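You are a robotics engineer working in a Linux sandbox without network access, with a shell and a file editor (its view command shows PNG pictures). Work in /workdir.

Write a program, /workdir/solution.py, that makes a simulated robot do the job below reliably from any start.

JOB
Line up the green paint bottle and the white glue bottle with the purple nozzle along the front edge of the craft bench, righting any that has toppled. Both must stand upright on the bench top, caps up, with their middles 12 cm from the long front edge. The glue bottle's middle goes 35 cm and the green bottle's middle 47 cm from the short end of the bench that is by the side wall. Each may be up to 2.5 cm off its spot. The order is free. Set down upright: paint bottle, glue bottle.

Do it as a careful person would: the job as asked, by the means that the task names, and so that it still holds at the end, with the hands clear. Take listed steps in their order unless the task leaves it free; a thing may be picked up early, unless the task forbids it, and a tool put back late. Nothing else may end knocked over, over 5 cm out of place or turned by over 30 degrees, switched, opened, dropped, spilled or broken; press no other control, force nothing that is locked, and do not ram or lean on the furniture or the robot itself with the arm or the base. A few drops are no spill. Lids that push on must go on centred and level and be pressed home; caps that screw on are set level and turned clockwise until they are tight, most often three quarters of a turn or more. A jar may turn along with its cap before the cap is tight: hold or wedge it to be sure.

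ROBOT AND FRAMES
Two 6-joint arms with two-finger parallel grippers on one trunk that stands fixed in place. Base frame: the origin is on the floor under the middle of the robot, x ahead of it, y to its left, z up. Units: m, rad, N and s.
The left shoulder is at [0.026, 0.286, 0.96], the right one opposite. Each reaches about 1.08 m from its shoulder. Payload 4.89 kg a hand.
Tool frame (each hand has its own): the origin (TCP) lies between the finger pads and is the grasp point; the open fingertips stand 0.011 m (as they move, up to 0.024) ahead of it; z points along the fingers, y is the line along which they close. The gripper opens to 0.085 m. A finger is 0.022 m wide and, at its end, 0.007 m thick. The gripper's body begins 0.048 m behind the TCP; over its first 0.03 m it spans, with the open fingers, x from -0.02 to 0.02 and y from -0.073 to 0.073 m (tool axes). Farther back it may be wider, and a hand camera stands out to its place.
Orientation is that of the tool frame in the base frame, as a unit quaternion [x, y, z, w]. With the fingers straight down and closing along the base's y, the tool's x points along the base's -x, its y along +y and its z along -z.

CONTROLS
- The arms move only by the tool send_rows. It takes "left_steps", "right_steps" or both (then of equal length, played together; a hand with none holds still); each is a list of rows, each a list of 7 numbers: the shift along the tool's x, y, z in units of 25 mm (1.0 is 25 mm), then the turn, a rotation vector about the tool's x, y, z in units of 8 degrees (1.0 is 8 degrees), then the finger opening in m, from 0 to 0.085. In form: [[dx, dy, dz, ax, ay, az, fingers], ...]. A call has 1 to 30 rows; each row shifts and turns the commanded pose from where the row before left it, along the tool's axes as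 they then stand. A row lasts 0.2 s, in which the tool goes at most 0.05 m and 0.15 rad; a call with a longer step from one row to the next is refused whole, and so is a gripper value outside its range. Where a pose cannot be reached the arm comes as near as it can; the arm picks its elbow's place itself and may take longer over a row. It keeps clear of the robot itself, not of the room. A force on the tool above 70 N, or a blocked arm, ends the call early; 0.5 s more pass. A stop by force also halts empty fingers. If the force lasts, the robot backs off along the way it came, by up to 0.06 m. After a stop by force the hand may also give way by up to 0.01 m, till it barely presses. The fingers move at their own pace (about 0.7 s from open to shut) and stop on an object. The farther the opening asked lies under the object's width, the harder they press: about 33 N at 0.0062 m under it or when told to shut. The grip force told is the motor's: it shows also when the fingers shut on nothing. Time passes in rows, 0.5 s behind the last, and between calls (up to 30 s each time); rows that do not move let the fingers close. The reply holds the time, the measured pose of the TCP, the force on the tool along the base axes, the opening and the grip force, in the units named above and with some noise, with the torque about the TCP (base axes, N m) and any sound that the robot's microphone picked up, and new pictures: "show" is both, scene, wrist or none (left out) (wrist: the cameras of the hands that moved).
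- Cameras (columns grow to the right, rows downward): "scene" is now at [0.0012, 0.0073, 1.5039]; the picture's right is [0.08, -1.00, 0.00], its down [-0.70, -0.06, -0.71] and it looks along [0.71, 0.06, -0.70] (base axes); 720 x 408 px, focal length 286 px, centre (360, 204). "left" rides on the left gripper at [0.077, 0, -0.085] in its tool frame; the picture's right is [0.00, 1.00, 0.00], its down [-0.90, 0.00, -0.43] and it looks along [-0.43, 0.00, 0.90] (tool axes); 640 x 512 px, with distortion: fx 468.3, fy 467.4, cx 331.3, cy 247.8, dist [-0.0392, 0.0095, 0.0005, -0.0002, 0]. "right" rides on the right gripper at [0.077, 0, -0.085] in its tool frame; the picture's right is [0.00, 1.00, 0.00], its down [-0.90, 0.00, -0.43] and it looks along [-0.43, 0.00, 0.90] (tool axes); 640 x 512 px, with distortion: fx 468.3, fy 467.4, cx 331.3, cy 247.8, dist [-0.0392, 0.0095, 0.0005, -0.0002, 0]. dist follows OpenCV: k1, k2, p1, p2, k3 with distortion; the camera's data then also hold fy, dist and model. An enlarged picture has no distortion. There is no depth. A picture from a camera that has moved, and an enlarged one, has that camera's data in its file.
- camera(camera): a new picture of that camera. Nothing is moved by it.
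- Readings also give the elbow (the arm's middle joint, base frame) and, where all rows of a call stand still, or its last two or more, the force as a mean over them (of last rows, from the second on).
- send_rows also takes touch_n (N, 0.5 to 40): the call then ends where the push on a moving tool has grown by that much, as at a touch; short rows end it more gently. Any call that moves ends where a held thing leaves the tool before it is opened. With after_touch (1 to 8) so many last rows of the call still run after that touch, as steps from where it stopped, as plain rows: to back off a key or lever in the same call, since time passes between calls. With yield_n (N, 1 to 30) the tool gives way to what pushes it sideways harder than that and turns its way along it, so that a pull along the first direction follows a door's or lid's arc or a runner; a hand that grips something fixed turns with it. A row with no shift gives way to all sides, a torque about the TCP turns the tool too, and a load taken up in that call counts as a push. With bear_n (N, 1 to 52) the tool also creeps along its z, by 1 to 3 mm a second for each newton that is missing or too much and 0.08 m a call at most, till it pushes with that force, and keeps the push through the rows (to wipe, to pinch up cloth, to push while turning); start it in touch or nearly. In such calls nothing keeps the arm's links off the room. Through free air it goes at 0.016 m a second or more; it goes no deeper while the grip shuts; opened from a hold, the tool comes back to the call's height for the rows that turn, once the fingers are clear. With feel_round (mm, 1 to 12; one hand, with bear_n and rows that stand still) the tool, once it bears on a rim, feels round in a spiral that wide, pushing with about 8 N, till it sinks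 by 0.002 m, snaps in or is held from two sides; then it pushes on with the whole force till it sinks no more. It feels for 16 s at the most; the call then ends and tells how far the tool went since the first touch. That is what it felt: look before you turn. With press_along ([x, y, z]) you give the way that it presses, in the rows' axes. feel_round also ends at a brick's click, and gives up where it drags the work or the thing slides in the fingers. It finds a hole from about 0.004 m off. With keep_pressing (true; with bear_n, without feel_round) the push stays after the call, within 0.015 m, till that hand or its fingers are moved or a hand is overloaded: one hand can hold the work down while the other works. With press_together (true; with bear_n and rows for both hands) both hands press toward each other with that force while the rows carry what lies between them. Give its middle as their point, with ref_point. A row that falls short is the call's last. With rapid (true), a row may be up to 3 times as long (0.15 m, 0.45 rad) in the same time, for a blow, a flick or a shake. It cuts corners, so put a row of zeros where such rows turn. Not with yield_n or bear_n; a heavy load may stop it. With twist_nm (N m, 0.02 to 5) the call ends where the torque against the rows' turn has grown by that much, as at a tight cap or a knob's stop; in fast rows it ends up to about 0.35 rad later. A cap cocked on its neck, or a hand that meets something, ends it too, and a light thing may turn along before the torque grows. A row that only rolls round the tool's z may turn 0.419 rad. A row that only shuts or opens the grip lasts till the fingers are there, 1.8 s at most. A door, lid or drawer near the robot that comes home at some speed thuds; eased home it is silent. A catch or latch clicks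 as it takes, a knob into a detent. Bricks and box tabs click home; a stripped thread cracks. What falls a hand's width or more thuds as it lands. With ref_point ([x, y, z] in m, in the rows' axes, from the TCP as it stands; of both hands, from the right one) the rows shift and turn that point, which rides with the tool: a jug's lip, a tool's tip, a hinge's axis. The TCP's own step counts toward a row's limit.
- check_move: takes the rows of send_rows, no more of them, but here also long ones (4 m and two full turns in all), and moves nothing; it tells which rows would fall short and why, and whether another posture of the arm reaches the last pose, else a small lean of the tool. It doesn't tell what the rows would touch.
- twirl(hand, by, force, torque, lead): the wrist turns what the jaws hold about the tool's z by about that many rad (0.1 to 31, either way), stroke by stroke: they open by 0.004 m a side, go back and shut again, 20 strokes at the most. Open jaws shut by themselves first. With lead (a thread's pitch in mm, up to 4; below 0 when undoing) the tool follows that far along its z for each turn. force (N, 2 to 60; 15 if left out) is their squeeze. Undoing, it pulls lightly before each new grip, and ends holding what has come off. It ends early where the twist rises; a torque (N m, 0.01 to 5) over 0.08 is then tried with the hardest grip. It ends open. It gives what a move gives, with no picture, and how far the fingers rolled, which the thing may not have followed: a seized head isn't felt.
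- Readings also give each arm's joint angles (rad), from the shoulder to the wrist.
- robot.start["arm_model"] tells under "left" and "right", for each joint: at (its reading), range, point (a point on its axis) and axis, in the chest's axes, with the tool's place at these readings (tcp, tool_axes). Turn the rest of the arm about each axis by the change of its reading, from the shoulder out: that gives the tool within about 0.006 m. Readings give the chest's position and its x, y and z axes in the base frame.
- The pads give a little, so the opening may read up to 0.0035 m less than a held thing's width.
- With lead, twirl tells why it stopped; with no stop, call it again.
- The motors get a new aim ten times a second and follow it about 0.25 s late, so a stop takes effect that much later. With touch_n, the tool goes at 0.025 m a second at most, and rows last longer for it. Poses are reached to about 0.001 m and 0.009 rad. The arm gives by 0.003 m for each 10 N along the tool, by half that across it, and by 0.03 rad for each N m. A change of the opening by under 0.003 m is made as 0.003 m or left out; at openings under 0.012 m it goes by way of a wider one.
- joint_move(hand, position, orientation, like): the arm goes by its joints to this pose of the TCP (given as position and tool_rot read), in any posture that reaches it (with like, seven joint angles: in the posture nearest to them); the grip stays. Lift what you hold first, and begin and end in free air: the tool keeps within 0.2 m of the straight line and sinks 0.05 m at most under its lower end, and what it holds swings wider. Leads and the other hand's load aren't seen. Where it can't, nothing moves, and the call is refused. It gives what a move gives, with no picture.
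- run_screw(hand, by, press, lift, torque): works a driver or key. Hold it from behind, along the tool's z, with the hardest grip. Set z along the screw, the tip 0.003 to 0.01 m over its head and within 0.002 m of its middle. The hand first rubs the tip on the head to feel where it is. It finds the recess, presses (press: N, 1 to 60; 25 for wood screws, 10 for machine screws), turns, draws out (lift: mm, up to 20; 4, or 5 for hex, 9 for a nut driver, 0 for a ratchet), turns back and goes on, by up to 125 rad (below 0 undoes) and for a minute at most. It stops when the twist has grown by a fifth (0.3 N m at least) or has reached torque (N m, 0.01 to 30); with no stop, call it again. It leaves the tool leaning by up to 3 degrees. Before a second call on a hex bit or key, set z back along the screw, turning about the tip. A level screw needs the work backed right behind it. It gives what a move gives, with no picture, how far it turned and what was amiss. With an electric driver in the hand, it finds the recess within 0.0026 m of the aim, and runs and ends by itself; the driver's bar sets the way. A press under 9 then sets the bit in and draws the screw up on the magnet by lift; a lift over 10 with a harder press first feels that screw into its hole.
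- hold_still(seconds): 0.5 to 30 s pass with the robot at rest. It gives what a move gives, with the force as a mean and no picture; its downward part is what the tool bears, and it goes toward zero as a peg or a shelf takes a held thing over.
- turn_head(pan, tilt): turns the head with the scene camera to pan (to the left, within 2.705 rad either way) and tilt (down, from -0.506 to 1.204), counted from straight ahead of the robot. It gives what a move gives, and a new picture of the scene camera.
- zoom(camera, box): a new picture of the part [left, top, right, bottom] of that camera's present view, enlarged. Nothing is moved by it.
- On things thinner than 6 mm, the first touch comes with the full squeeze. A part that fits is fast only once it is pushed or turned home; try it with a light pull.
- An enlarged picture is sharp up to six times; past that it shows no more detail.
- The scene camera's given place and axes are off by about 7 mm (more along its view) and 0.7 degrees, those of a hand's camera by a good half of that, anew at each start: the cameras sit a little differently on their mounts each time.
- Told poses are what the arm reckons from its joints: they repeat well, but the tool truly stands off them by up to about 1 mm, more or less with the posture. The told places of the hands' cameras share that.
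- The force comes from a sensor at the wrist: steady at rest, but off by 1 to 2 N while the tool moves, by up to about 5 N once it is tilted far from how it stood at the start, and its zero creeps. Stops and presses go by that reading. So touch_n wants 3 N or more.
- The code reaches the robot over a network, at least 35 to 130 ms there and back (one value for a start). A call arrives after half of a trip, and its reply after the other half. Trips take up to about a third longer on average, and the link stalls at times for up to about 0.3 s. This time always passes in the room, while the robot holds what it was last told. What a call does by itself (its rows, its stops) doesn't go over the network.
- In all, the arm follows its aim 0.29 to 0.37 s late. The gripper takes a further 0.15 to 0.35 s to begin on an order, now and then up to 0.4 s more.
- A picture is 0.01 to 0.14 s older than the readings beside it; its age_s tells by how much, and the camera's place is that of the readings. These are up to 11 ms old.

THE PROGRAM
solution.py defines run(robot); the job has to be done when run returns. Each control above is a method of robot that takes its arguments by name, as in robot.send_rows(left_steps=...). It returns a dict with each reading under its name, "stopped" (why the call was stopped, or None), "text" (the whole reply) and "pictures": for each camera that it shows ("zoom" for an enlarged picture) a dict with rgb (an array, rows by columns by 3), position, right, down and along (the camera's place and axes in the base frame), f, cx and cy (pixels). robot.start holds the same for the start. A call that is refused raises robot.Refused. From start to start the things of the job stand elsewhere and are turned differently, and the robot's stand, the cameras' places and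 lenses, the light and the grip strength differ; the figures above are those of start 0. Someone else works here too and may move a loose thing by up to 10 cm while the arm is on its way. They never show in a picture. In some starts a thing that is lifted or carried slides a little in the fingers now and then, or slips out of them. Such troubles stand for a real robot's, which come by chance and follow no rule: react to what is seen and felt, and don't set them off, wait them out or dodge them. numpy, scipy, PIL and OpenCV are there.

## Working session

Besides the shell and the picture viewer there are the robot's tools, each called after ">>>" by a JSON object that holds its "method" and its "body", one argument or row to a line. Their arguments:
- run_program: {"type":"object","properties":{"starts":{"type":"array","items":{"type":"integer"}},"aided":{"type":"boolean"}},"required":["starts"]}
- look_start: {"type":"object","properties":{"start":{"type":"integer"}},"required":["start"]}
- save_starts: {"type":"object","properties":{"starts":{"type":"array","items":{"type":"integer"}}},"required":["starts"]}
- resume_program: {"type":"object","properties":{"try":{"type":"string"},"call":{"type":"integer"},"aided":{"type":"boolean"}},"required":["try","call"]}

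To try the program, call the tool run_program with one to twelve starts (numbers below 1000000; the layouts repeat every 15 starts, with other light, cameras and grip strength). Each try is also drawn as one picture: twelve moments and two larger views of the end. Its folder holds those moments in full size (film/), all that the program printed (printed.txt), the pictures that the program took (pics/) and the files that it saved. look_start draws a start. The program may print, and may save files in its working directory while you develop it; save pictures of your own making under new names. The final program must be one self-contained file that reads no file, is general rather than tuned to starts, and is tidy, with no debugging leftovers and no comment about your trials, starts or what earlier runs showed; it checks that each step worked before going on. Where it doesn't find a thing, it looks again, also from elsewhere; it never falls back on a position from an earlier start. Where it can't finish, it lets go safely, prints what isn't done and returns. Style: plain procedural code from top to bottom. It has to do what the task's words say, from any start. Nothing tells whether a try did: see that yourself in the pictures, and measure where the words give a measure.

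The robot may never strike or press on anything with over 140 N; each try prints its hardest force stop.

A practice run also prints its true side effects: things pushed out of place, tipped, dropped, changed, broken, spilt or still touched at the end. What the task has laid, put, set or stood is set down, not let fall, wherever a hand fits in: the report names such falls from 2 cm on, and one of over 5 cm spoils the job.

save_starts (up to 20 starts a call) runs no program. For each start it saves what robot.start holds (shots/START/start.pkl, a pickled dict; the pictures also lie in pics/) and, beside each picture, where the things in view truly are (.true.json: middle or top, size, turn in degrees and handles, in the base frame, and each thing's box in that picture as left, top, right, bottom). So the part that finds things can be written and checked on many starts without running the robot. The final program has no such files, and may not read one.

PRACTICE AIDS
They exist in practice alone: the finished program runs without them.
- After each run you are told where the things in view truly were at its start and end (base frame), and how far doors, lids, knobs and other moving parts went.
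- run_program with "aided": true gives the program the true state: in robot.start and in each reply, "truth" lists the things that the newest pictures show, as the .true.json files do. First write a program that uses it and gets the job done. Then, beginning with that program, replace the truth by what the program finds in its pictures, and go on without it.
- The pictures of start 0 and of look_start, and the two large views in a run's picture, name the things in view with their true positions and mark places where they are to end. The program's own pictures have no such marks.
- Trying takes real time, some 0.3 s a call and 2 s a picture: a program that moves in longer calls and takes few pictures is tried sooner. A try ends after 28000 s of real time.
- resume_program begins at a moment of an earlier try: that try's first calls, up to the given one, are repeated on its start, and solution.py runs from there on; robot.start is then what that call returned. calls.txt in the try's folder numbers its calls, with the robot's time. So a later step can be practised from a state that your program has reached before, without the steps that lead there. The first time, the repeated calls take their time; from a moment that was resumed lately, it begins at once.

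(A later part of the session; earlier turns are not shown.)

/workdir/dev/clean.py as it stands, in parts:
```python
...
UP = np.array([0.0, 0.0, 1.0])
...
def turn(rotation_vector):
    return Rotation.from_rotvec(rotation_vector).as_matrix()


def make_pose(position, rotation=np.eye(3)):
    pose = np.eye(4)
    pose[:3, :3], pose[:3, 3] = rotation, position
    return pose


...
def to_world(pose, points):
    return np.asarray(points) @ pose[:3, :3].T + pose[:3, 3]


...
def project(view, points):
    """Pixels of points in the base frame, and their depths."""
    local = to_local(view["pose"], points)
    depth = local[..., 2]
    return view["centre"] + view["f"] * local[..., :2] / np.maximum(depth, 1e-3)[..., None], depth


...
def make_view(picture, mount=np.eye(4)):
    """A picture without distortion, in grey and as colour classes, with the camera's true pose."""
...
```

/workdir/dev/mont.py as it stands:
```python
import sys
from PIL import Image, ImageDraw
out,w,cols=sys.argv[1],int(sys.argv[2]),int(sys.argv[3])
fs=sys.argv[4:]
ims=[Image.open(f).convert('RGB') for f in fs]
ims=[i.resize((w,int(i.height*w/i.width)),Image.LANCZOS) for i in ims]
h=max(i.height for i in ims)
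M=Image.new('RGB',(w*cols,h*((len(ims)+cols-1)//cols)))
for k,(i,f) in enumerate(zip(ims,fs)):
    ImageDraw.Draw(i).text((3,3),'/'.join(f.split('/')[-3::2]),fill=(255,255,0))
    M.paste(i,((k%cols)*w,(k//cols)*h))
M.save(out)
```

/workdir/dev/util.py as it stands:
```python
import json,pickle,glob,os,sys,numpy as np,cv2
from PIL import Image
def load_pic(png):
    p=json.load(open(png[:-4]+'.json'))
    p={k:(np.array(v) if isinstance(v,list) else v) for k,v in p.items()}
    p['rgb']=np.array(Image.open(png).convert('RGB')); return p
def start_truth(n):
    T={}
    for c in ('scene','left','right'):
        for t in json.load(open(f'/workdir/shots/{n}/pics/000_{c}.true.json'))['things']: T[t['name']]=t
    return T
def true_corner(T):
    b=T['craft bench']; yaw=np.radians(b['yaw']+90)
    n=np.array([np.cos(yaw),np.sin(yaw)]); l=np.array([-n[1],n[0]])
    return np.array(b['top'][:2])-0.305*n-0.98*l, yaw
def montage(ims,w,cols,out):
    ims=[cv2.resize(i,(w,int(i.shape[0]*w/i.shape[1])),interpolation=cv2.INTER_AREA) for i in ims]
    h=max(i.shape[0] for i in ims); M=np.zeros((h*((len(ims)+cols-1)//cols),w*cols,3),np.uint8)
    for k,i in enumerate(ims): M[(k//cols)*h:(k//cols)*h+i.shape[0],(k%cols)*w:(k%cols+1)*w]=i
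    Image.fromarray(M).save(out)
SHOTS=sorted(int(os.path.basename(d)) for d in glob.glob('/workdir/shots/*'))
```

>>> {"method": "run_program", "body": {
  "starts": [0,1],
  "aided": true
}}

```text
start 0: the program ran to its end; ended at 105 s after 67 calls; force stops 0; side effects: none; picture: runs/007_start0/film.png
truly, at the start (base frame, m): paint bottle middle [0.724, 0.187, 0.889], turned 180.0 degrees; craft bench top [0.875, 0.52, 0.86], turned -90.0 degrees; glue bottle middle [0.788, -0.264, 0.947], turned 44.0 degrees; bottle cap middle [0.724, 0.113, 0.889], turned 180.0 degrees; pink eraser middle [0.72, 0.28, 0.888], turned 92.0 degrees; thread spool middle [0.72, 0.331, 0.881], turned -90.0 degrees
truly, at the end (base frame, m): paint bottle middle [0.749, -0.022, 0.889], turned -120.0 degrees; craft bench top [0.875, 0.52, 0.86], turned -90.0 degrees; glue bottle middle [0.682, -0.108, 0.948], turned 45.0 degrees
truly, parts that move: horse near hindleg turns from -40 (shut) to 70 (open) degrees: 0 at the start, 0 to 0 on the way, 0 at the end; horse tail turns from -70 (shut) to 10 (open) degrees: 0 at the start, 0 to 0 on the way, 0 at the end; horse near foreleg turns from -40 (shut) to 70 (open) degrees: -0 at the start, -0 to -0 on the way, -0 at the end; horse near hind cannon turns from -80 (shut) to 20 (open) degrees: -0 at the start, -0 to -0 on the way, -0 at the end; horse neck turns from -70 (shut) to 15 (open) degrees: -0 at the start, -0 to -0 on the way, -0 at the end; horse near fore cannon turns from -80 (shut) to 20 (open) degrees: -0 at the start, -0 to -0 on the way, -0 at the end; horse off hindleg turns from -40 (shut) to 70 (open) degrees: 0 at the start, 0 to 0 on the way, 0 at the end; horse head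 turns from -30 (shut) to 30 (open) degrees: -0 at the start, -0 to -0 on the way, -0 at the end
Not done: the paint bottle is not upright on its spot.
The glue bottle stands on its spot.

start 1: the program ran to its end; ended at 140 s after 80 calls; force stops 0; side effects: none; picture: runs/007_start1/film.png
truly, at the start (base frame, m): paint bottle middle [0.344, 0.68, 0.889], turned -135.0 degrees; craft bench top [0.215, 1.022, 0.86], turned -45.0 degrees; glue bottle middle [0.699, 0.415, 0.947], turned 86.0 degrees; thread spool middle [0.24, 0.778, 0.881], turned -45.0 degrees; pink eraser middle [0.275, 0.742, 0.888], turned 137.0 degrees; glue gun switch middle [0.115, 1.064, 0.892], turned to -12.0 degrees (shut -12.0, open 12.0); small picture frame middle [-0.064, 0.969, 0.867], turned -43.0 degrees; bottle cap middle [0.397, 0.627, 0.889], turned -135.0 degrees; pyrography pen middle [0.399, 0.923, 0.879], turned -45.0 degrees; pyrography pen switch middle [0.441, 0.88, 0.89], turned to -12.0 degrees (shut -12.0, open 12.0); pen rest tile middle [0.399, 0.923, 0.863], turned -45.0 degrees; glue gun trigger middle [0.097, 1.098, 0.875], slid to -0.0 (shut 0.0, open 0.012); glue gun middle [0.112, 1.088, 0.875], turned -45.0 degrees; glue gun cord middle [0.241, 1.106, 0.877]
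truly, at the end (base frame, m): paint bottle middle [0.448, 0.516, 0.939], turned -54.0 degrees; glue bottle middle [0.526, 0.441, 0.948], turned 90.0 degrees; bottle cap middle [0.448, 0.516, 1.013], turned -54.0 degrees; horse head middle [0.8, 0.618, 1.125], turned to -0.0 degrees (shut -30.0, open 30.0); horse neck middle [0.821, 0.573, 1.101], turned to -0.0 degrees (shut -70.0, open 15.0); palm sander middle [0.663, 0.719, 0.917], turned -35.0 degrees
truly, parts that move: glue gun switch turns from -12 (shut) to 12 (open) degrees: -12 at the start, -12 to -12 on the way, -12 at the end; pyrography pen switch turns from -12 (shut) to 12 (open) degrees: -12 at the start, -12 to -12 on the way, -12 at the end; glue gun trigger slides from 0 (shut) to 12 (open) mm: -0 at the start, -0 to -0 on the way, -0 at the end; horse near hindleg turns from -40 (shut) to 70 (open) degrees: 0 at the start, 0 to 0 on the way, 0 at the end; horse tail turns from -70 (shut) to 10 (open) degrees: 0 at the start, 0 to 0 on the way, 0 at the end; horse near foreleg turns from -40 (shut) to 70 (open) degrees: -0 at the start, -0 to -0 on the way, -0 at the end; horse near hind cannon turns from -80 (shut) to 20 (open) degrees: -0 at the start, -0 to -0 on the way, -0 at the end; horse neck turns from -70 (shut) to 15 (open) degrees: -0 at the start, -0 to -0 on the way, -0 at the end
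The paint bottle slipped from the fingers.
The paint bottle stands on its spot.
The glue bottle stands on its spot.
```

```bash
cd /workdir; cut -c1-170 runs/007_start0/log.txt
```

```text
rough_bench [590, -470, 850] 0.0 (0.5s)
   #1 left 7 t=2.6 p=[439, 295, 1240] F=[0.0, -0.1, -0.1] w=0.0851 g=0.1 
   #2 right 6 t=4.4 p=[553, -270, 1125] F=[-0.2, 0.1, 0.3] w=0.0851 g=0.1 
   #3 camera {'camera': 'right'}
   #4 right 10 t=7.2 p=[597, -156, 1126] F=[-0.1, -1.2, 0.2] w=0.0851 g=0.1 
   #5 camera {'camera': 'right'}
   #6 right 11 t=10.1 p=[670, -247, 1167] F=[-0.4, 0.2, -0.2] w=0.0851 g=0.1 
   #7 camera {'camera': 'right'}
calibrate shift [0, -2, -2] rot [0.55 0.1  0.18] height 0.8595 (0.4s)
   #8 left 2 t=11.4 p=[441, 295, 1250] F=[-0.3, 0.1, -0.1] w=0.0851 g=0.1 
   #9 right 2 t=12.5 p=[669, -247, 1175] F=[0.3, 0.1, -0.9] w=0.0851 g=0.1 
   #10 camera {'camera': 'right'}
exact_bench [567, -456, 860] 0.3 (0.1s)
   #11 camera {'camera': 'scene'}
find_resting glue bottle [790, -275, 947] tilt 0 hd 0 ERR [2, -11, 0] true tilt 0 foot 0.86 q 0.59 sh 1.00 (0.1s)
   #12 right 15 t=16.4 p=[687, -276, 1165] F=[0.5, 0.0, 0.4] w=0.0851 g=0.1 
   #13 camera {'camera': 'right'}
find_resting glue bottle [786, -263, 947] tilt 0 hd 0 ERR [-2, 1, 0] true tilt 0 foot 0.86 q 0.81 sh 1.00 (0.1s)
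   #14 camera {'camera': 'scene'}
find_resting paint bottle [725, 178, 888] tilt 90 hd -89 ERR [1, -9, -1] true tilt 90 foot 0.855 q 0.69 sh 1.00 (0.1s)
   #15 right 11 t=19.8 p=[440, -293, 1250] F=[-0.2, 0.3, 0.5] w=0.0851 g=0.0 
   #16 left 6 t=21.6 p=[525, 297, 1134] F=[-0.2, 0.1, 0.0] w=0.0851 g=0.0 
   #17 camera {'camera': 'left'}
   #18 left 10 t=24.3 p=[568, 411, 1135] F=[-0.9, 0.1, -0.3] w=0.0851 g=0.0 
   #19 camera {'camera': 'left'}
   #20 left 11 t=27.2 p=[641, 322, 1176] F=[-0.1, 0.5, -0.3] w=0.0851 g=0.0 
   #21 camera {'camera': 'left'}
calibrate shift [1, 0, -1] rot [0.1  0.18 0.13] height 0.8613 (0.4s)
   #22 left 16 t=31.5 p=[649, 177, 1173] F=[0.0, 0.1, 0.4] w=0.0851 g=0.1 
   #23 camera {'camera': 'left'}
find_resting paint bottle [724, 186, 888] tilt 90 hd -89 ERR [0, -1, -1] true tilt 90 foot 0.855 q 0.89 sh 1.00 (0.1s)
find_propped None (0.0s)
plan_move paint bottle left z [-0.    0.42 -0.91] x [-0.01  0.91  0.42] yaw 60 via [704, 100, 874] gap 0.020 cost -2.29 (0.3s)
plan_move glue bottle right z [ 0.26  0.   -0.97] x [-0.97 -0.01 -0.26] yaw 0 via [736, -184, 903] gap 0.020 cost -2.91 (0.4s)
   #24 left 23 t=37.7 p=[726, 108, 1036] F=[0.3, 0.1, 0.3] w=0.0851 g=0.1 
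   #25 camera {'camera': 'left'}
find_resting paint bottle [723, 185, 888] tilt 90 hd -89 ERR [-1, -2, -1] true tilt 90 foot 0.855 q 0.89 sh 0.97 (0.1s)
   #26 left 6 t=39.7 p=[724, 150, 945] F=[0.0, -0.2, 0.5] w=0.0851 g=0.0 
   #27 camera {'camera': 'left'}
find_resting paint bottle [723, 186, 888] tilt 90 hd -89 ERR [-1, -1, -1] true tilt 90 foot 0.855 q 0.90 sh 0.94 (0.2s)
   #28 left 4 t=43.2 p=[723, 176, 890] F=[0.0, 0.0, 0.3] w=0.0851 g=0.0 
   #29 camera {'camera': 'left'}
   #30 left 3 t=45.7 p=[723, 176, 890] F=[0.1, 0.8, 0.9] w=0.0557 g=31.3 
   #31 left 3 t=46.9 p=[723, 176, 906] F=[0.4, 0.0, -3.6] w=0.0552 g=31.3 
   #32 camera {'camera': 'left'}
find_in_hand paint bottle [723, 185, 907] tilt 90 hd -89 ERR [0, -2, 3] true tilt 90 foot 0.871 q 0.88 change [1, 0, -4] (0.1s)
   #33 left 24 t=52.5 p=[706, 100, 965] F=[-2.7, 0.1, -4.8] w=0.0552 g=31.1 
   #34 camera {'camera': 'left'}
find_in_hand paint bottle [669, 126, 961] tilt 33 hd 151 ERR [-39, 27, 7] true tilt 1 foot 0.875 q 0.57 change [21, 6, -50] (0.3s)
   #35 left 12 t=55.9 p=[717, -10, 936] F=[-0.1, 1.4, 2.5] w=0.0552 g=31.2 
   #36 camera {'camera': 'left'}
find_in_hand paint bottle [708, -4, 951] tilt 32 hd -30 ERR [-6, 4, 24] true tilt 54 foot 0.854 q 0.83 change [-29, -5, 30] (0.2s)
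   #37 left 8 t=58.4 p=[697, 6, 952] F=[-4.6, 0.8, 3.4] w=0.0552 g=31.7 
   #38 camera {'camera': 'left'}
find_in_hand paint bottle [672, 19, 960] tilt 11 hd 151 ERR [-26, 14, 18] true tilt 23 foot 0.857 q 0.75 change [5, -1, -14] (0.2s)
   #39 left 2 t=59.7 p=[708, 1, 950] F=[0.9, -4.4, 14.9] w=0.0552 g=31.1 
carry FAILED (0.0s)
   #40 left 8 t=60.7 p=[708, 2, 949] F=[-2.3, -0.5, -2.6] w=0.0552 g=30.9 STOP stopped in row 2 (left hand): the force on the tool changed by as much as was asked; the c
   #41 left 3 t=62.5 p=[708, 2, 949] F=[-2.4, 0.2, -1.1] w=0.0851 g=0.0 
   #42 left 5 t=64.2 p=[645, 38, 1002] F=[-1.9, 0.1, -1.0] w=0.0851 g=0.0 
   #43 left 21 t=69.0 p=[440, 296, 1250] F=[-0.1, 0.3, -0.2] w=0.0851 g=0.1 
   #44 right 11 t=71.8 p=[685, -264, 1165] F=[-0.4, 0.2, -0.2] w=0.0851 g=0.0 
   #45 camera {'camera': 'right'}
find_resting glue bottle [786, -264, 947] tilt 0 hd 0 ERR [-2, 0, 0] true tilt 0 foot 0.86 q 0.82 sh 1.00 (0.1s)
   #46 right 9 t=74.6 p=[611, 13, 1173] F=[0.0, -0.3, -0.2] w=0.0851 g=0.0 
   #47 camera {'camera': 'right'}
find_resting paint bottle [749, -23, 888] tilt 90 hd -30 ERR [0, -1, -1] true tilt 90 foot 0.855 q 0.81 sh 1.00 (0.1s)
find_propped None (0.0s)
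plan_move paint bottle None (0.3s)
plan_move glue bottle right z [ 0.26  0.   -0.97] x [-0.97 -0.01 -0.26] yaw 0 via [736, -185, 903] gap 0.020 cost -2.91 (0.4s)
   #48 right 13 t=78.8 p=[745, -264, 1166] F=[-0.4, 0.0, 0.3] w=0.0851 g=0.0 
   #49 camera {'camera': 'right'}
find_resting glue bottle [788, -263, 947] tilt 0 hd 0 ERR [0, 1, 0] true tilt 0 foot 0.86 q 0.82 sh 1.00 (0.1s)
   #50 right 6 t=80.8 p=[772, -262, 1070] F=[-0.3, 0.3, 0.6] w=0.0851 g=0.0 
   #51 camera {'camera': 'right'}
find_resting glue bottle [787, -263, 947] tilt 0 hd 0 ERR [-1, 1, 0] true tilt 0 foot 0.86 q 0.82 sh 1.00 (0.1s)
   #52 right 4 t=84.1 p=[787, -263, 1011] F=[-0.3, 0.0, 0.8] w=0.0851 g=0.0 
   #53 camera {'camera': 'right'}
   #54 right 3 t=86.8 p=[787, -263, 1011] F=[-1.0, -0.5, 0.4] w=0.0291 g=32.7 
   #55 right 3 t=88.1 p=[788, -263, 1028] F=[-0.4, -0.8, -1.9] w=0.0291 g=32.5 
   #56 camera {'camera': 'right'}
find_in_hand glue bottle [793, -261, 956] tilt 1 hd 2 ERR [5, 2, -8] true tilt 1 foot 0.876 q 0.89 change [-3, 2, 9] (0.1s)
   #57 right 8 t=90.5 p=[729, -187, 1035] F=[0.2, -1.0, -2.6] w=0.0291 g=32.2 
   #58 camera {'camera': 'right'}
find_in_hand glue bottle [736, -185, 963] tilt 0 hd -23 ERR [6, 2, -9] true tilt 1 foot 0.884 q 0.88 change [0, 0, 0] (0.1s)
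   #59 right 8 t=92.9 p=[679, -107, 1036] F=[0.0, -0.4, -3.3] w=0.0291 g=32.5 
   #60 camera {'camera': 'right'}
find_in_hand glue bottle [685, -105, 964] tilt 0 hd -150 ERR [5, 2, -8] true tilt 1 foot 0.884 q 0.88 change [0, 0, 0] (0.1s)
   #61 right 7 t=95.1 p=[680, -106, 1011] F=[0.2, 0.1, -1.1] w=0.0291 g=32.2 
   #62 right 3 t=96.1 p=[680, -106, 1011] F=[0.3, 0.0, -2.3] w=0.0291 g=32.5 STOP stopped in row 3 (right hand): the force on the tool changed by as much as was asked; th
   #63 right 3 t=98.2 p=[679, -106, 1012] F=[0.1, -0.6, 0.4] w=0.0851 g=0.1 
   #64 right 5 t=100.0 p=[655, -107, 1098] F=[-0.5, -0.7, -0.8] w=0.0851 g=0.1 
   #65 right 7 t=102.0 p=[611, -106, 1174] F=[-0.3, -0.1, 0.0] w=0.0851 g=0.0 
   #66 camera {'camera': 'right'}
find_resting paint bottle [750, -24, 888] tilt 90 hd -30 ERR [1, -2, -1] true tilt 90 foot 0.855 q 0.79 sh 1.00 (0.1s)
find_resting glue bottle [680, -107, 947] tilt 0 hd 0 ERR [-2, 1, -1] true tilt 0 foot 0.86 q 0.81 sh 1.00 (0.1s)
find_propped None (0.0s)
plan_move paint bottle None (0.3s)
   #67 right 10 t=105.3 p=[440, -292, 1249] F=[-0.6, -0.4, -0.3] w=0.0851 g=0.1 
```

View /workdir/runs/007_start0/film.png

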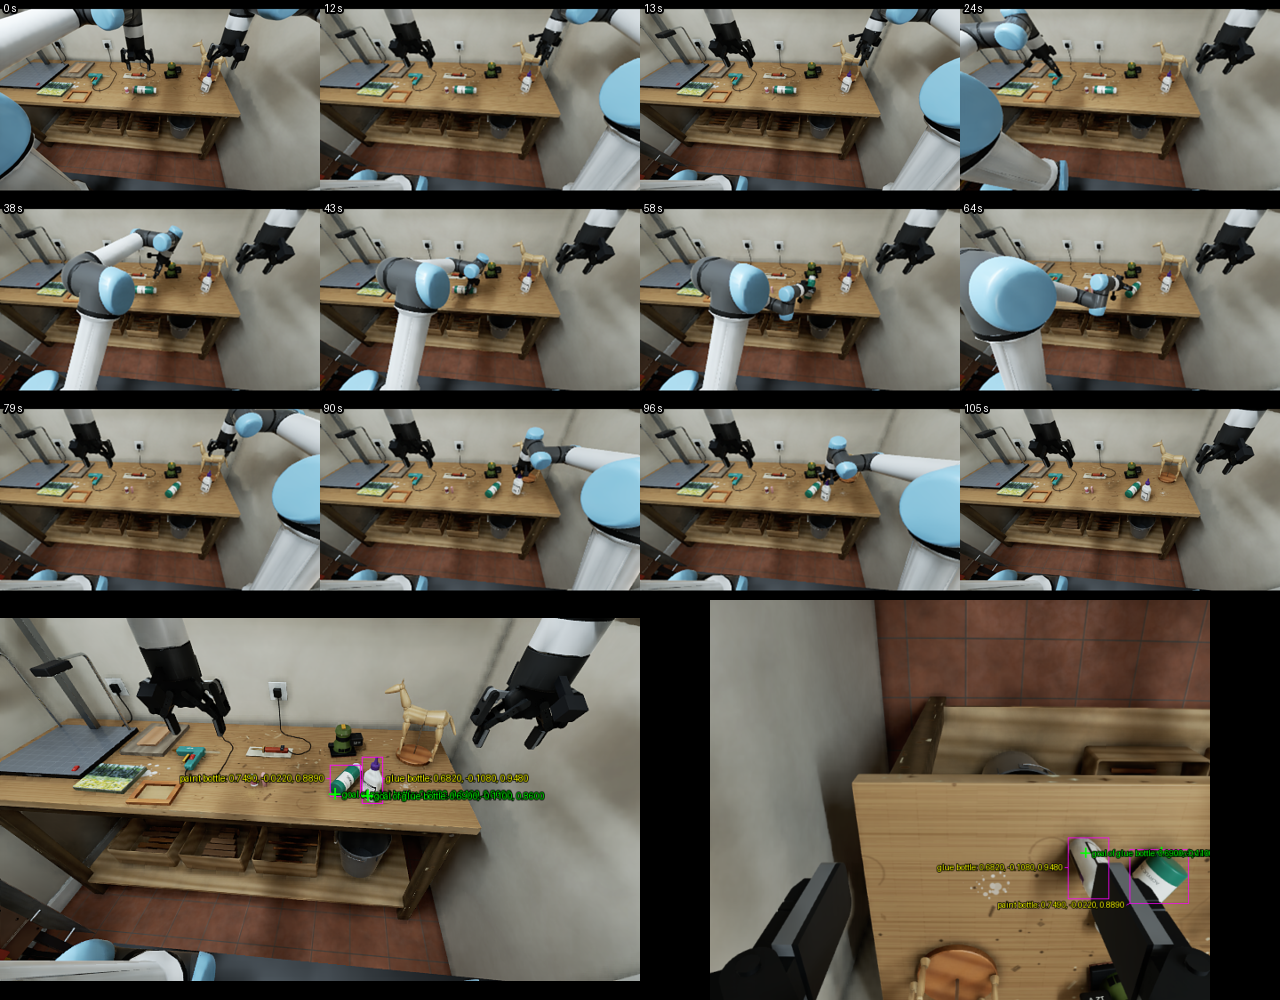

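```bash
cd /workdir; ls runs/007_start0/pics | grep png | tr '\n' ' '; grep -c . runs/007_start0/calls.txt; cut -c1-170 runs/007_start1/log.txt | grep -v camera
```

```text
000_left.png 000_right.png 000_scene.png 003_right.png 006_right.png 008_right.png 012_right.png 013_scene.png 015_right.png 016_scene.png 019_left.png 022_left.png 024_left.png 027_left.png 030_left.png 032_left.png 035_left.png 038_left.png 041_left.png 043_left.png 046_left.png 055_right.png 057_right.png 060_right.png 062_right.png 065_right.png 068_right.png 071_right.png 073_right.png 081_right.png 67
rough_bench [686, 106, 850] 45.0 (0.5s)
   #1 right 7 t=2.8 p=[240, -64, 1240] F=[0.1, 0.5, -0.3] w=0.0851 g=0.1 
   #2 left 24 t=8.3 p=[517, 220, 1125] F=[0.0, 0.2, 0.2] w=0.0851 g=0.0 
   #4 left 11 t=11.3 p=[468, 334, 1125] F=[-0.2, -0.2, -0.3] w=0.0851 g=0.1 
   #6 left 13 t=14.7 p=[584, 322, 1166] F=[0.1, -0.5, -0.3] w=0.0851 g=0.1 
calibrate shift [0, 1, 2] rot [ 0.1  -0.19 -0.32] height 0.8597 (0.3s)
   #8 right 2 t=16.1 p=[240, -63, 1250] F=[0.1, 0.5, -0.1] w=0.0851 g=0.1 
   #9 left 2 t=17.2 p=[584, 322, 1176] F=[0.0, -0.1, -0.2] w=0.0851 g=0.0 
exact_bench [694, 111, 860] 46.0 (0.1s)
find_resting glue bottle [787, 463, 881] tilt 90 hd 26 ERR [88, 48, -66] true tilt 0 foot 0.86 q 0.78 sh 1.00 (0.1s)
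   #12 right 2 t=18.7 p=[234, -60, 1250] F=[-0.5, 0.2, -0.2] w=0.0851 g=0.1 
   #13 left 14 t=22.2 p=[678, 350, 1142] F=[0.5, -0.8, -0.1] w=0.0851 g=0.0 
find_resting glue bottle [700, 416, 947] tilt 0 hd 0 ERR [1, 1, 0] true tilt 0 foot 0.86 q 0.93 sh 1.00 (0.1s)
   #16 left 30 t=30.2 p=[164, 927, 1178] F=[-0.4, 0.5, 0.2] w=0.0851 g=0.1 
   #17 left 6 t=32.0 p=[12, 972, 1149] F=[0.1, -1.0, 0.2] w=0.0851 g=0.0 
   #19 left 17 t=36.5 p=[314, 580, 1173] F=[1.0, -0.8, -0.7] w=0.0851 g=0.1 
find_resting paint bottle [345, 681, 888] tilt 90 hd -45 ERR [1, 1, -1] true tilt 90 foot 0.855 q 0.89 sh 1.00 (0.1s)
find_propped None (0.0s)
plan_move paint bottle left z [-0.3   0.3  -0.91] x [-0.65  0.64  0.42] yaw 0 via [393, 602, 874] gap 0.020 cost -1.80 (0.4s)
plan_move glue bottle left z [ 0.18  0.19 -0.97] x [-0.67 -0.69 -0.26] yaw 0 via [613, 428, 903] gap 0.020 cost -2.85 (0.4s)
   #21 left 21 t=43.4 p=[400, 627, 1036] F=[0.8, -1.2, 0.6] w=0.0851 g=0.1 
find_resting paint bottle [346, 679, 888] tilt 90 hd -44 ERR [2, -1, -1] true tilt 90 foot 0.855 q 0.89 sh 0.95 (0.1s)
   #23 left 5 t=45.3 p=[371, 655, 945] F=[0.6, -1.9, 0.2] w=0.0851 g=0.0 
find_resting paint bottle [348, 678, 888] tilt 90 hd -45 ERR [4, -2, -1] true tilt 90 foot 0.855 q 0.91 sh 0.94 (0.2s)
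   #25 left 4 t=48.8 p=[355, 670, 891] F=[0.5, -1.5, 0.4] w=0.0851 g=0.1 
   #27 left 3 t=51.6 p=[355, 670, 892] F=[0.7, -2.2, 0.2] w=0.0555 g=24.4 
   #28 left 2 t=52.6 p=[355, 671, 906] F=[0.3, -1.8, -3.6] w=0.0555 g=23.7 
find_in_hand paint bottle [348, 678, 912] tilt 90 hd -45 ERR [4, -3, 9] true tilt 90 foot 0.87 q 0.92 change [4, 0, -7] (0.2s)
   #30 left 16 t=55.3 p=[380, 629, 959] F=[-1.1, 0.6, -0.4] w=0.0485 g=0.0 STOP stopped in row 9 (left hand): the held thing left the tool; the commanded pose is now the 
carry FAILED (0.0s)
   #31 left 3 t=57.0 p=[380, 629, 959] F=[-1.1, 1.1, -0.4] w=0.0851 g=0.2 
   #32 left 5 t=58.6 p=[354, 655, 1041] F=[-0.4, 0.3, -0.7] w=0.0851 g=0.0 
   #33 left 30 t=65.3 p=[627, 340, 1164] F=[0.1, -0.3, 0.7] w=0.0851 g=0.0 
   #34 left 1 t=66.2 p=[627, 340, 1164] F=[-0.1, -0.4, 0.3] w=0.0851 g=0.1 
find_resting glue bottle [701, 416, 947] tilt 0 hd 0 ERR [2, 1, 0] true tilt 0 foot 0.86 q 0.92 sh 1.00 (0.1s)
   #36 left 15 t=70.3 p=[318, 581, 1173] F=[0.6, -0.3, 0.0] w=0.0851 g=0.1 
find_resting paint bottle [376, 640, 888] tilt 90 hd -44 ERR [2, 1, -1] true tilt 90 foot 0.855 q 0.89 sh 1.00 (0.1s)
find_propped None (0.0s)
plan_move paint bottle left z [-0.3   0.29 -0.91] x [-0.65  0.63  0.42] yaw 0 via [408, 582, 874] gap 0.020 cost -1.80 (0.4s)
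plan_move glue bottle left z [ 0.18  0.19 -0.97] x [-0.67 -0.69 -0.26] yaw 0 via [614, 428, 903] gap 0.020 cost -2.85 (0.4s)
   #38 left 19 t=76.0 p=[431, 586, 1035] F=[0.3, -1.2, 0.6] w=0.0851 g=0.0 
find_resting paint bottle [376, 639, 888] tilt 90 hd -44 ERR [2, 0, -1] true tilt 90 foot 0.855 q 0.90 sh 0.95 (0.1s)
   #40 left 5 t=77.8 p=[401, 614, 946] F=[1.4, -1.4, 0.5] w=0.0851 g=0.0 
find_resting paint bottle [378, 637, 888] tilt 90 hd -45 ERR [4, -2, -1] true tilt 90 foot 0.855 q 0.91 sh 0.94 (0.2s)
   #42 left 4 t=81.4 p=[385, 631, 890] F=[1.6, -1.1, 0.0] w=0.0851 g=0.1 
   #44 left 3 t=83.9 p=[385, 630, 890] F=[1.4, -1.2, 0.0] w=0.0555 g=23.7 
   #45 left 3 t=85.2 p=[384, 631, 906] F=[1.2, -1.9, -3.6] w=0.0555 g=23.3 
find_in_hand paint bottle [377, 637, 914] tilt 90 hd -45 ERR [4, -3, 9] true tilt 90 foot 0.871 q 0.91 change [4, 0, -10] (0.2s)
   #47 left 16 t=89.4 p=[413, 577, 967] F=[-2.8, 0.6, -4.8] w=0.0555 g=24.0 
find_in_hand paint bottle [368, 608, 954] tilt 21 hd 135 ERR [-47, 33, 5] true tilt 0 foot 0.87 q 0.38 change [26, -9, -46] (0.4s)
   #49 left 6 t=91.8 p=[446, 517, 966] F=[-2.2, 1.4, -3.9] w=0.0555 g=24.1 
find_in_hand paint bottle [401, 550, 953] tilt 20 hd 135 ERR [-46, 35, 5] true tilt 0 foot 0.869 q 0.41 change [27, -8, -47] (0.4s)
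   #51 left 6 t=93.8 p=[446, 518, 957] F=[-1.4, 0.6, -4.9] w=0.0555 g=23.5 STOP stopped in row 4 (left hand): the force on the tool changed by as much as was asked; the c
   #52 left 4 t=94.7 p=[446, 518, 957] F=[-1.6, 1.1, -4.4] w=0.0555 g=23.5 STOP stopped in row 2 (left hand): the force on the tool changed by as much as was asked; the c
   #53 left 3 t=96.6 p=[446, 518, 957] F=[-1.8, 1.0, -0.7] w=0.0851 g=0.0 
   #54 left 5 t=98.3 p=[388, 576, 996] F=[-1.2, 1.3, -1.5] w=0.0851 g=0.0 
   #55 left 30 t=105.0 p=[582, 407, 1160] F=[-0.4, 0.1, -0.5] w=0.0851 g=0.1 
   #56 left 5 t=106.7 p=[626, 339, 1164] F=[0.0, 0.9, -0.1] w=0.0851 g=0.1 
find_resting glue bottle [701, 416, 947] tilt 0 hd 0 ERR [2, 1, 0] true tilt 0 foot 0.86 q 0.92 sh 1.00 (0.1s)
   #58 left 11 t=109.9 p=[388, 469, 1173] F=[0.9, -0.7, -0.3] w=0.0851 g=0.2 
find_resting paint bottle [450, 517, 940] tilt 0 hd 0 ERR [2, 1, 1] true tilt 0 foot 0.86 q 0.78 sh 1.00 (0.1s)
plan_move glue bottle left z [ 0.18  0.19 -0.97] x [-0.67 -0.69 -0.26] yaw 0 via [614, 428, 903] gap 0.020 cost -2.85 (0.4s)
   #60 left 11 t=113.4 p=[672, 387, 1166] F=[-0.1, 0.3, 0.1] w=0.0851 g=0.2 
find_resting glue bottle [700, 414, 947] tilt 0 hd 0 ERR [1, -1, 0] true tilt 0 foot 0.86 q 0.93 sh 1.00 (0.1s)
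   #62 left 5 t=115.2 p=[689, 402, 1070] F=[0.4, 0.3, -0.5] w=0.0851 g=0.0 
find_resting glue bottle [700, 414, 947] tilt 0 hd 0 ERR [1, -1, 0] true tilt 0 foot 0.86 q 0.96 sh 1.00 (0.1s)
   #64 left 4 t=118.7 p=[700, 414, 1012] F=[0.1, 0.5, 0.5] w=0.0851 g=0.1 
   #66 left 3 t=121.1 p=[700, 414, 1012] F=[-0.4, 0.6, 0.3] w=0.0292 g=19.9 
   #67 left 2 t=122.2 p=[701, 415, 1027] F=[0.2, 0.4, -2.2] w=0.0292 g=19.4 
find_in_hand glue bottle [702, 415, 963] tilt 1 hd 44 ERR [2, 0, 0] true tilt 0 foot 0.875 q 0.85 change [-1, -1, 0] (0.1s)
   #69 left 8 t=125.4 p=[611, 428, 1027] F=[-0.2, 0.0, -2.7] w=0.0292 g=24.9 
find_in_hand glue bottle [615, 430, 961] tilt 0 hd -22 ERR [3, 1, -1] true tilt 1 foot 0.874 q 0.83 change [0, 0, 2] (0.1s)
   #71 left 8 t=127.9 p=[523, 439, 1030] F=[0.1, 0.2, -3.3] w=0.0292 g=25.1 
find_in_hand glue bottle [523, 437, 963] tilt 1 hd -122 ERR [2, -1, 2] true tilt 1 foot 0.873 q 0.84 change [5, 0, -1] (0.1s)
   #73 left 2 t=129.2 p=[527, 443, 1030] F=[-0.1, 0.6, -2.0] w=0.0292 g=24.7 
find_in_hand glue bottle [527, 441, 963] tilt 0 hd 177 ERR [1, 0, 1] true tilt 1 foot 0.874 q 0.85 change [-1, 0, 0] (0.1s)
   #75 left 6 t=131.1 p=[527, 443, 1016] F=[0.1, 0.1, -2.1] w=0.0292 g=25.0 STOP stopped in row 6 (left hand): the force on the tool changed by as much as was asked; the 
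   #76 left 3 t=133.2 p=[527, 443, 1016] F=[0.4, 0.1, -0.6] w=0.0851 g=0.0 
   #77 left 5 t=134.9 p=[510, 425, 1103] F=[1.4, 0.7, -1.0] w=0.0851 g=0.1 
   #78 left 6 t=136.8 p=[474, 385, 1173] F=[0.1, 0.0, -0.6] w=0.0851 g=0.2 
find_resting paint bottle [449, 518, 940] tilt 0 hd 0 ERR [1, 2, 1] true tilt 0 foot 0.86 q 0.75 sh 0.76 (0.1s)
find_resting glue bottle [529, 444, 947] tilt 0 hd 0 ERR [3, 3, -1] true tilt 0 foot 0.86 q 0.93 sh 1.00 (0.1s)
   #80 left 11 t=139.9 p=[414, 607, 1249] F=[0.5, 0.0, -0.4] w=0.0851 g=0.0 
```

```bash
cd /workdir; P=runs/007_start0/pics; Q=runs/007_start1/pics; ls $Q | grep png | tr '\n' ' '; python3 dev/mont.py /tmp/m.png 480 3 $P/027_left.png $P/035_left.png $P/038_left.png $P/041_left.png $P/043_left.png $P/068_right.png
```

```text
000_left.png 000_right.png 000_scene.png 004_left.png 006_left.png 009_left.png 012_left.png 013_scene.png 016_left.png 017_scene.png 021_left.png 024_left.png 027_left.png 029_left.png 032_left.png 035_left.png 043_left.png 045_left.png 049_left.png 051_left.png 054_left.png 057_left.png 060_left.png 062_left.png 071_left.png 073_left.png 076_left.png 078_left.png 080_left.png 084_left.png 086_left.png 089_left.png 091_left.png 097_left.png 
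```

View /tmp/m.png

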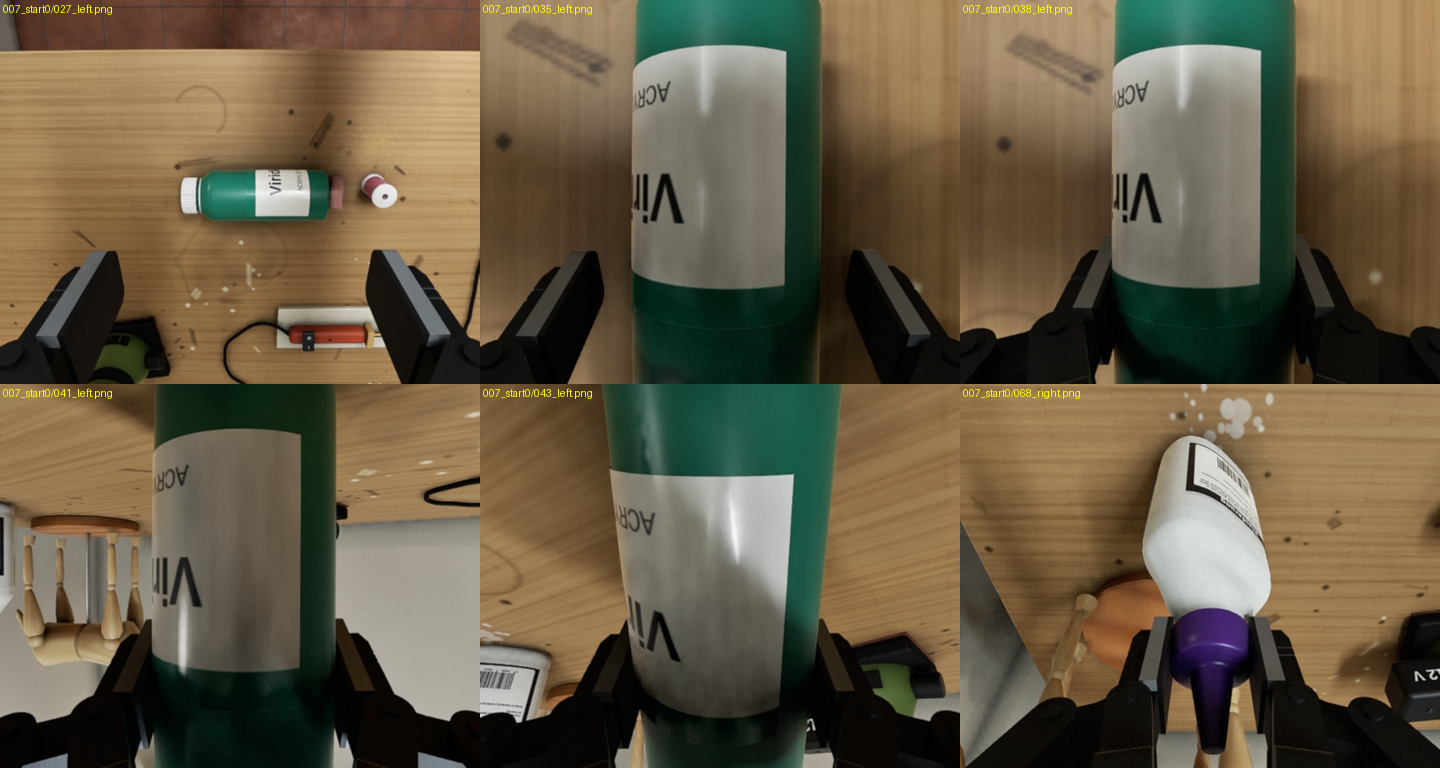

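```bash
cd /workdir/dev; cat > cls.py <<'E'
from util import *
exec(open('/workdir/dev/clean.py').read())
PAL=np.array([[60,60,90],[190,150,80],[0,200,100],[150,0,220],[255,100,150],[255,255,255],[0,0,0],[120,120,120]],np.uint8)
if __name__=='__main__':
    ims=[PAL[make_view(load_pic(f))['classes']] for f in sys.argv[4:]]
    montage(ims,int(sys.argv[2]),int(sys.argv[3]),sys.argv[1])
E
P=../runs/007_start0/pics; python3 cls.py /tmp/m.png 480 3 $P/027_left.png $P/035_left.png $P/038_left.png $P/041_left.png $P/043_left.png $P/068_right.png
python3 - <<'E'
from util import *
p=load_pic('../runs/007_start0/pics/027_left.png')['rgb']
for u,v in ((448,245),(450,255),(452,265),(445,250),(300,120)):
    c=p[v-2:v+3,u-2:u+3].reshape(-1,3).mean(0)+8; print(c.round(), np.log(c[0]/c[1]).round(2), np.log(c[2]/c[1]).round(2))
p=load_pic('../runs/007_start0/pics/041_left.png')['rgb']
for u,v in ((300,100),(350,200),(350,330),(250,150),(420,200),(100,80)):
    c=p[v-2:v+3,u-2:u+3].reshape(-1,3).mean(0)+8; print(c.round(), np.log(c[0]/c[1]).round(2), np.log(c[2]/c[1]).round(2))
E
```

```text
[105.  70.  64.] 0.4 -0.09
[157. 109. 103.] 0.36 -0.05
[161. 113. 108.] 0.35 -0.05
[100.  67.  61.] 0.4 -0.1
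[187. 156. 115.] 0.18 -0.3
[119. 109.  93.] 0.09 -0.16
[110. 100.  84.] 0.09 -0.18
[88. 81. 68.] 0.09 -0.17
[108. 104.  93.] 0.04 -0.11
[24. 47. 31.] -0.68 -0.41
[162. 131.  90.] 0.21 -0.38
```

View /tmp/m.png

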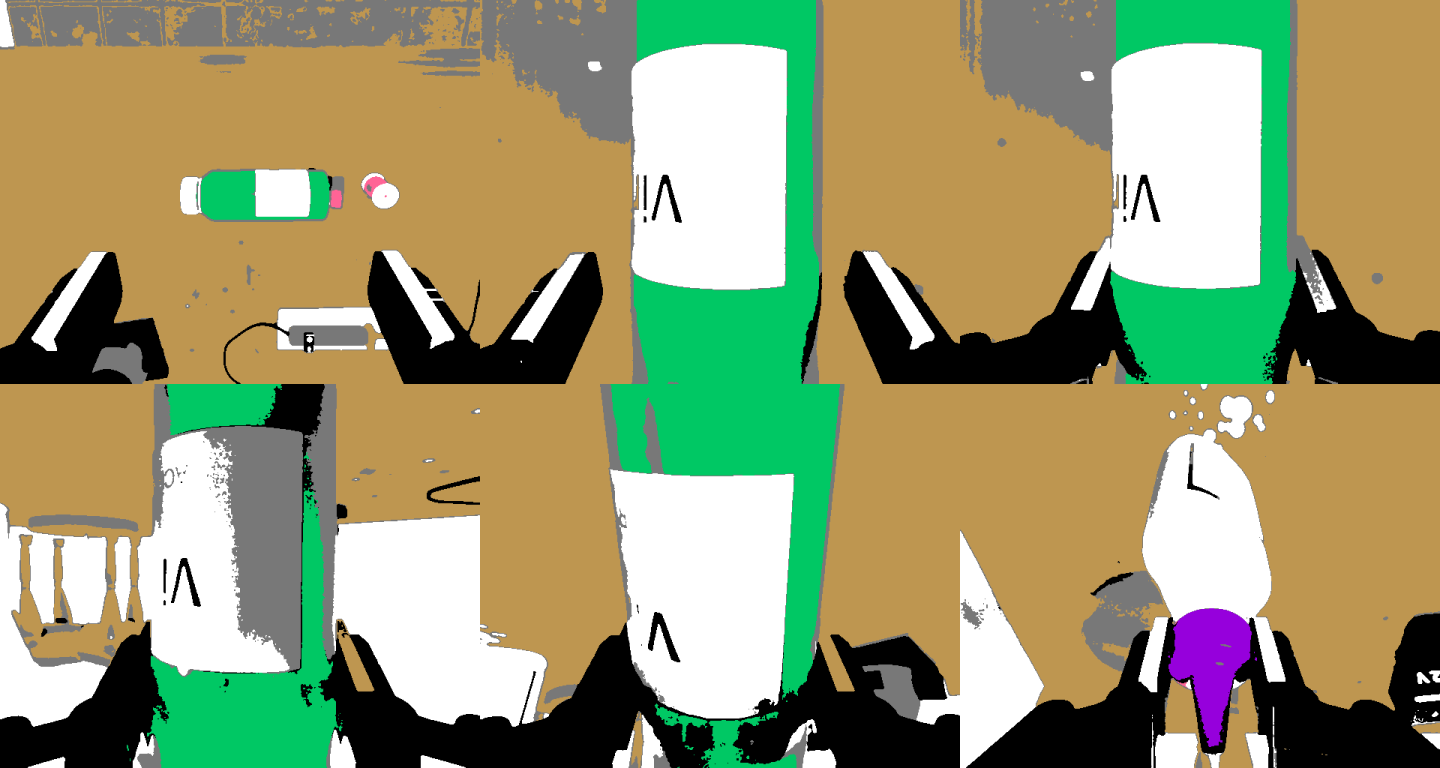

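```bash
cd /workdir/dev; cat > t_edge.py <<'E'
from cls import *
ims=[]
for f,c,yaw in (('../runs/007_start1/pics/012_left.png',(0.693,0.114),np.pi/4),('../runs/007_start0/pics/012_right.png',(0.57,-0.46),0)):
    p=load_pic(f); v=make_view(p); B=make_pose([*c,0.86],turn(UP*yaw))
    im=cv2.cvtColor(v['grey'],cv2.COLOR_GRAY2RGB); im2=PAL[v['classes']].copy()
    px,_=project(v,to_world(B,[[0,0.36,0],[0,0,0],[0.3,0,0]]))
    for i in (im,im2): cv2.polylines(i,[px.astype(np.int32)],False,(255,0,0),1)
    ims+=[p['rgb'],im2]
montage(ims,640,2,'/tmp/m.png')
E
python3 t_edge.py
```

```text
(no output)
```

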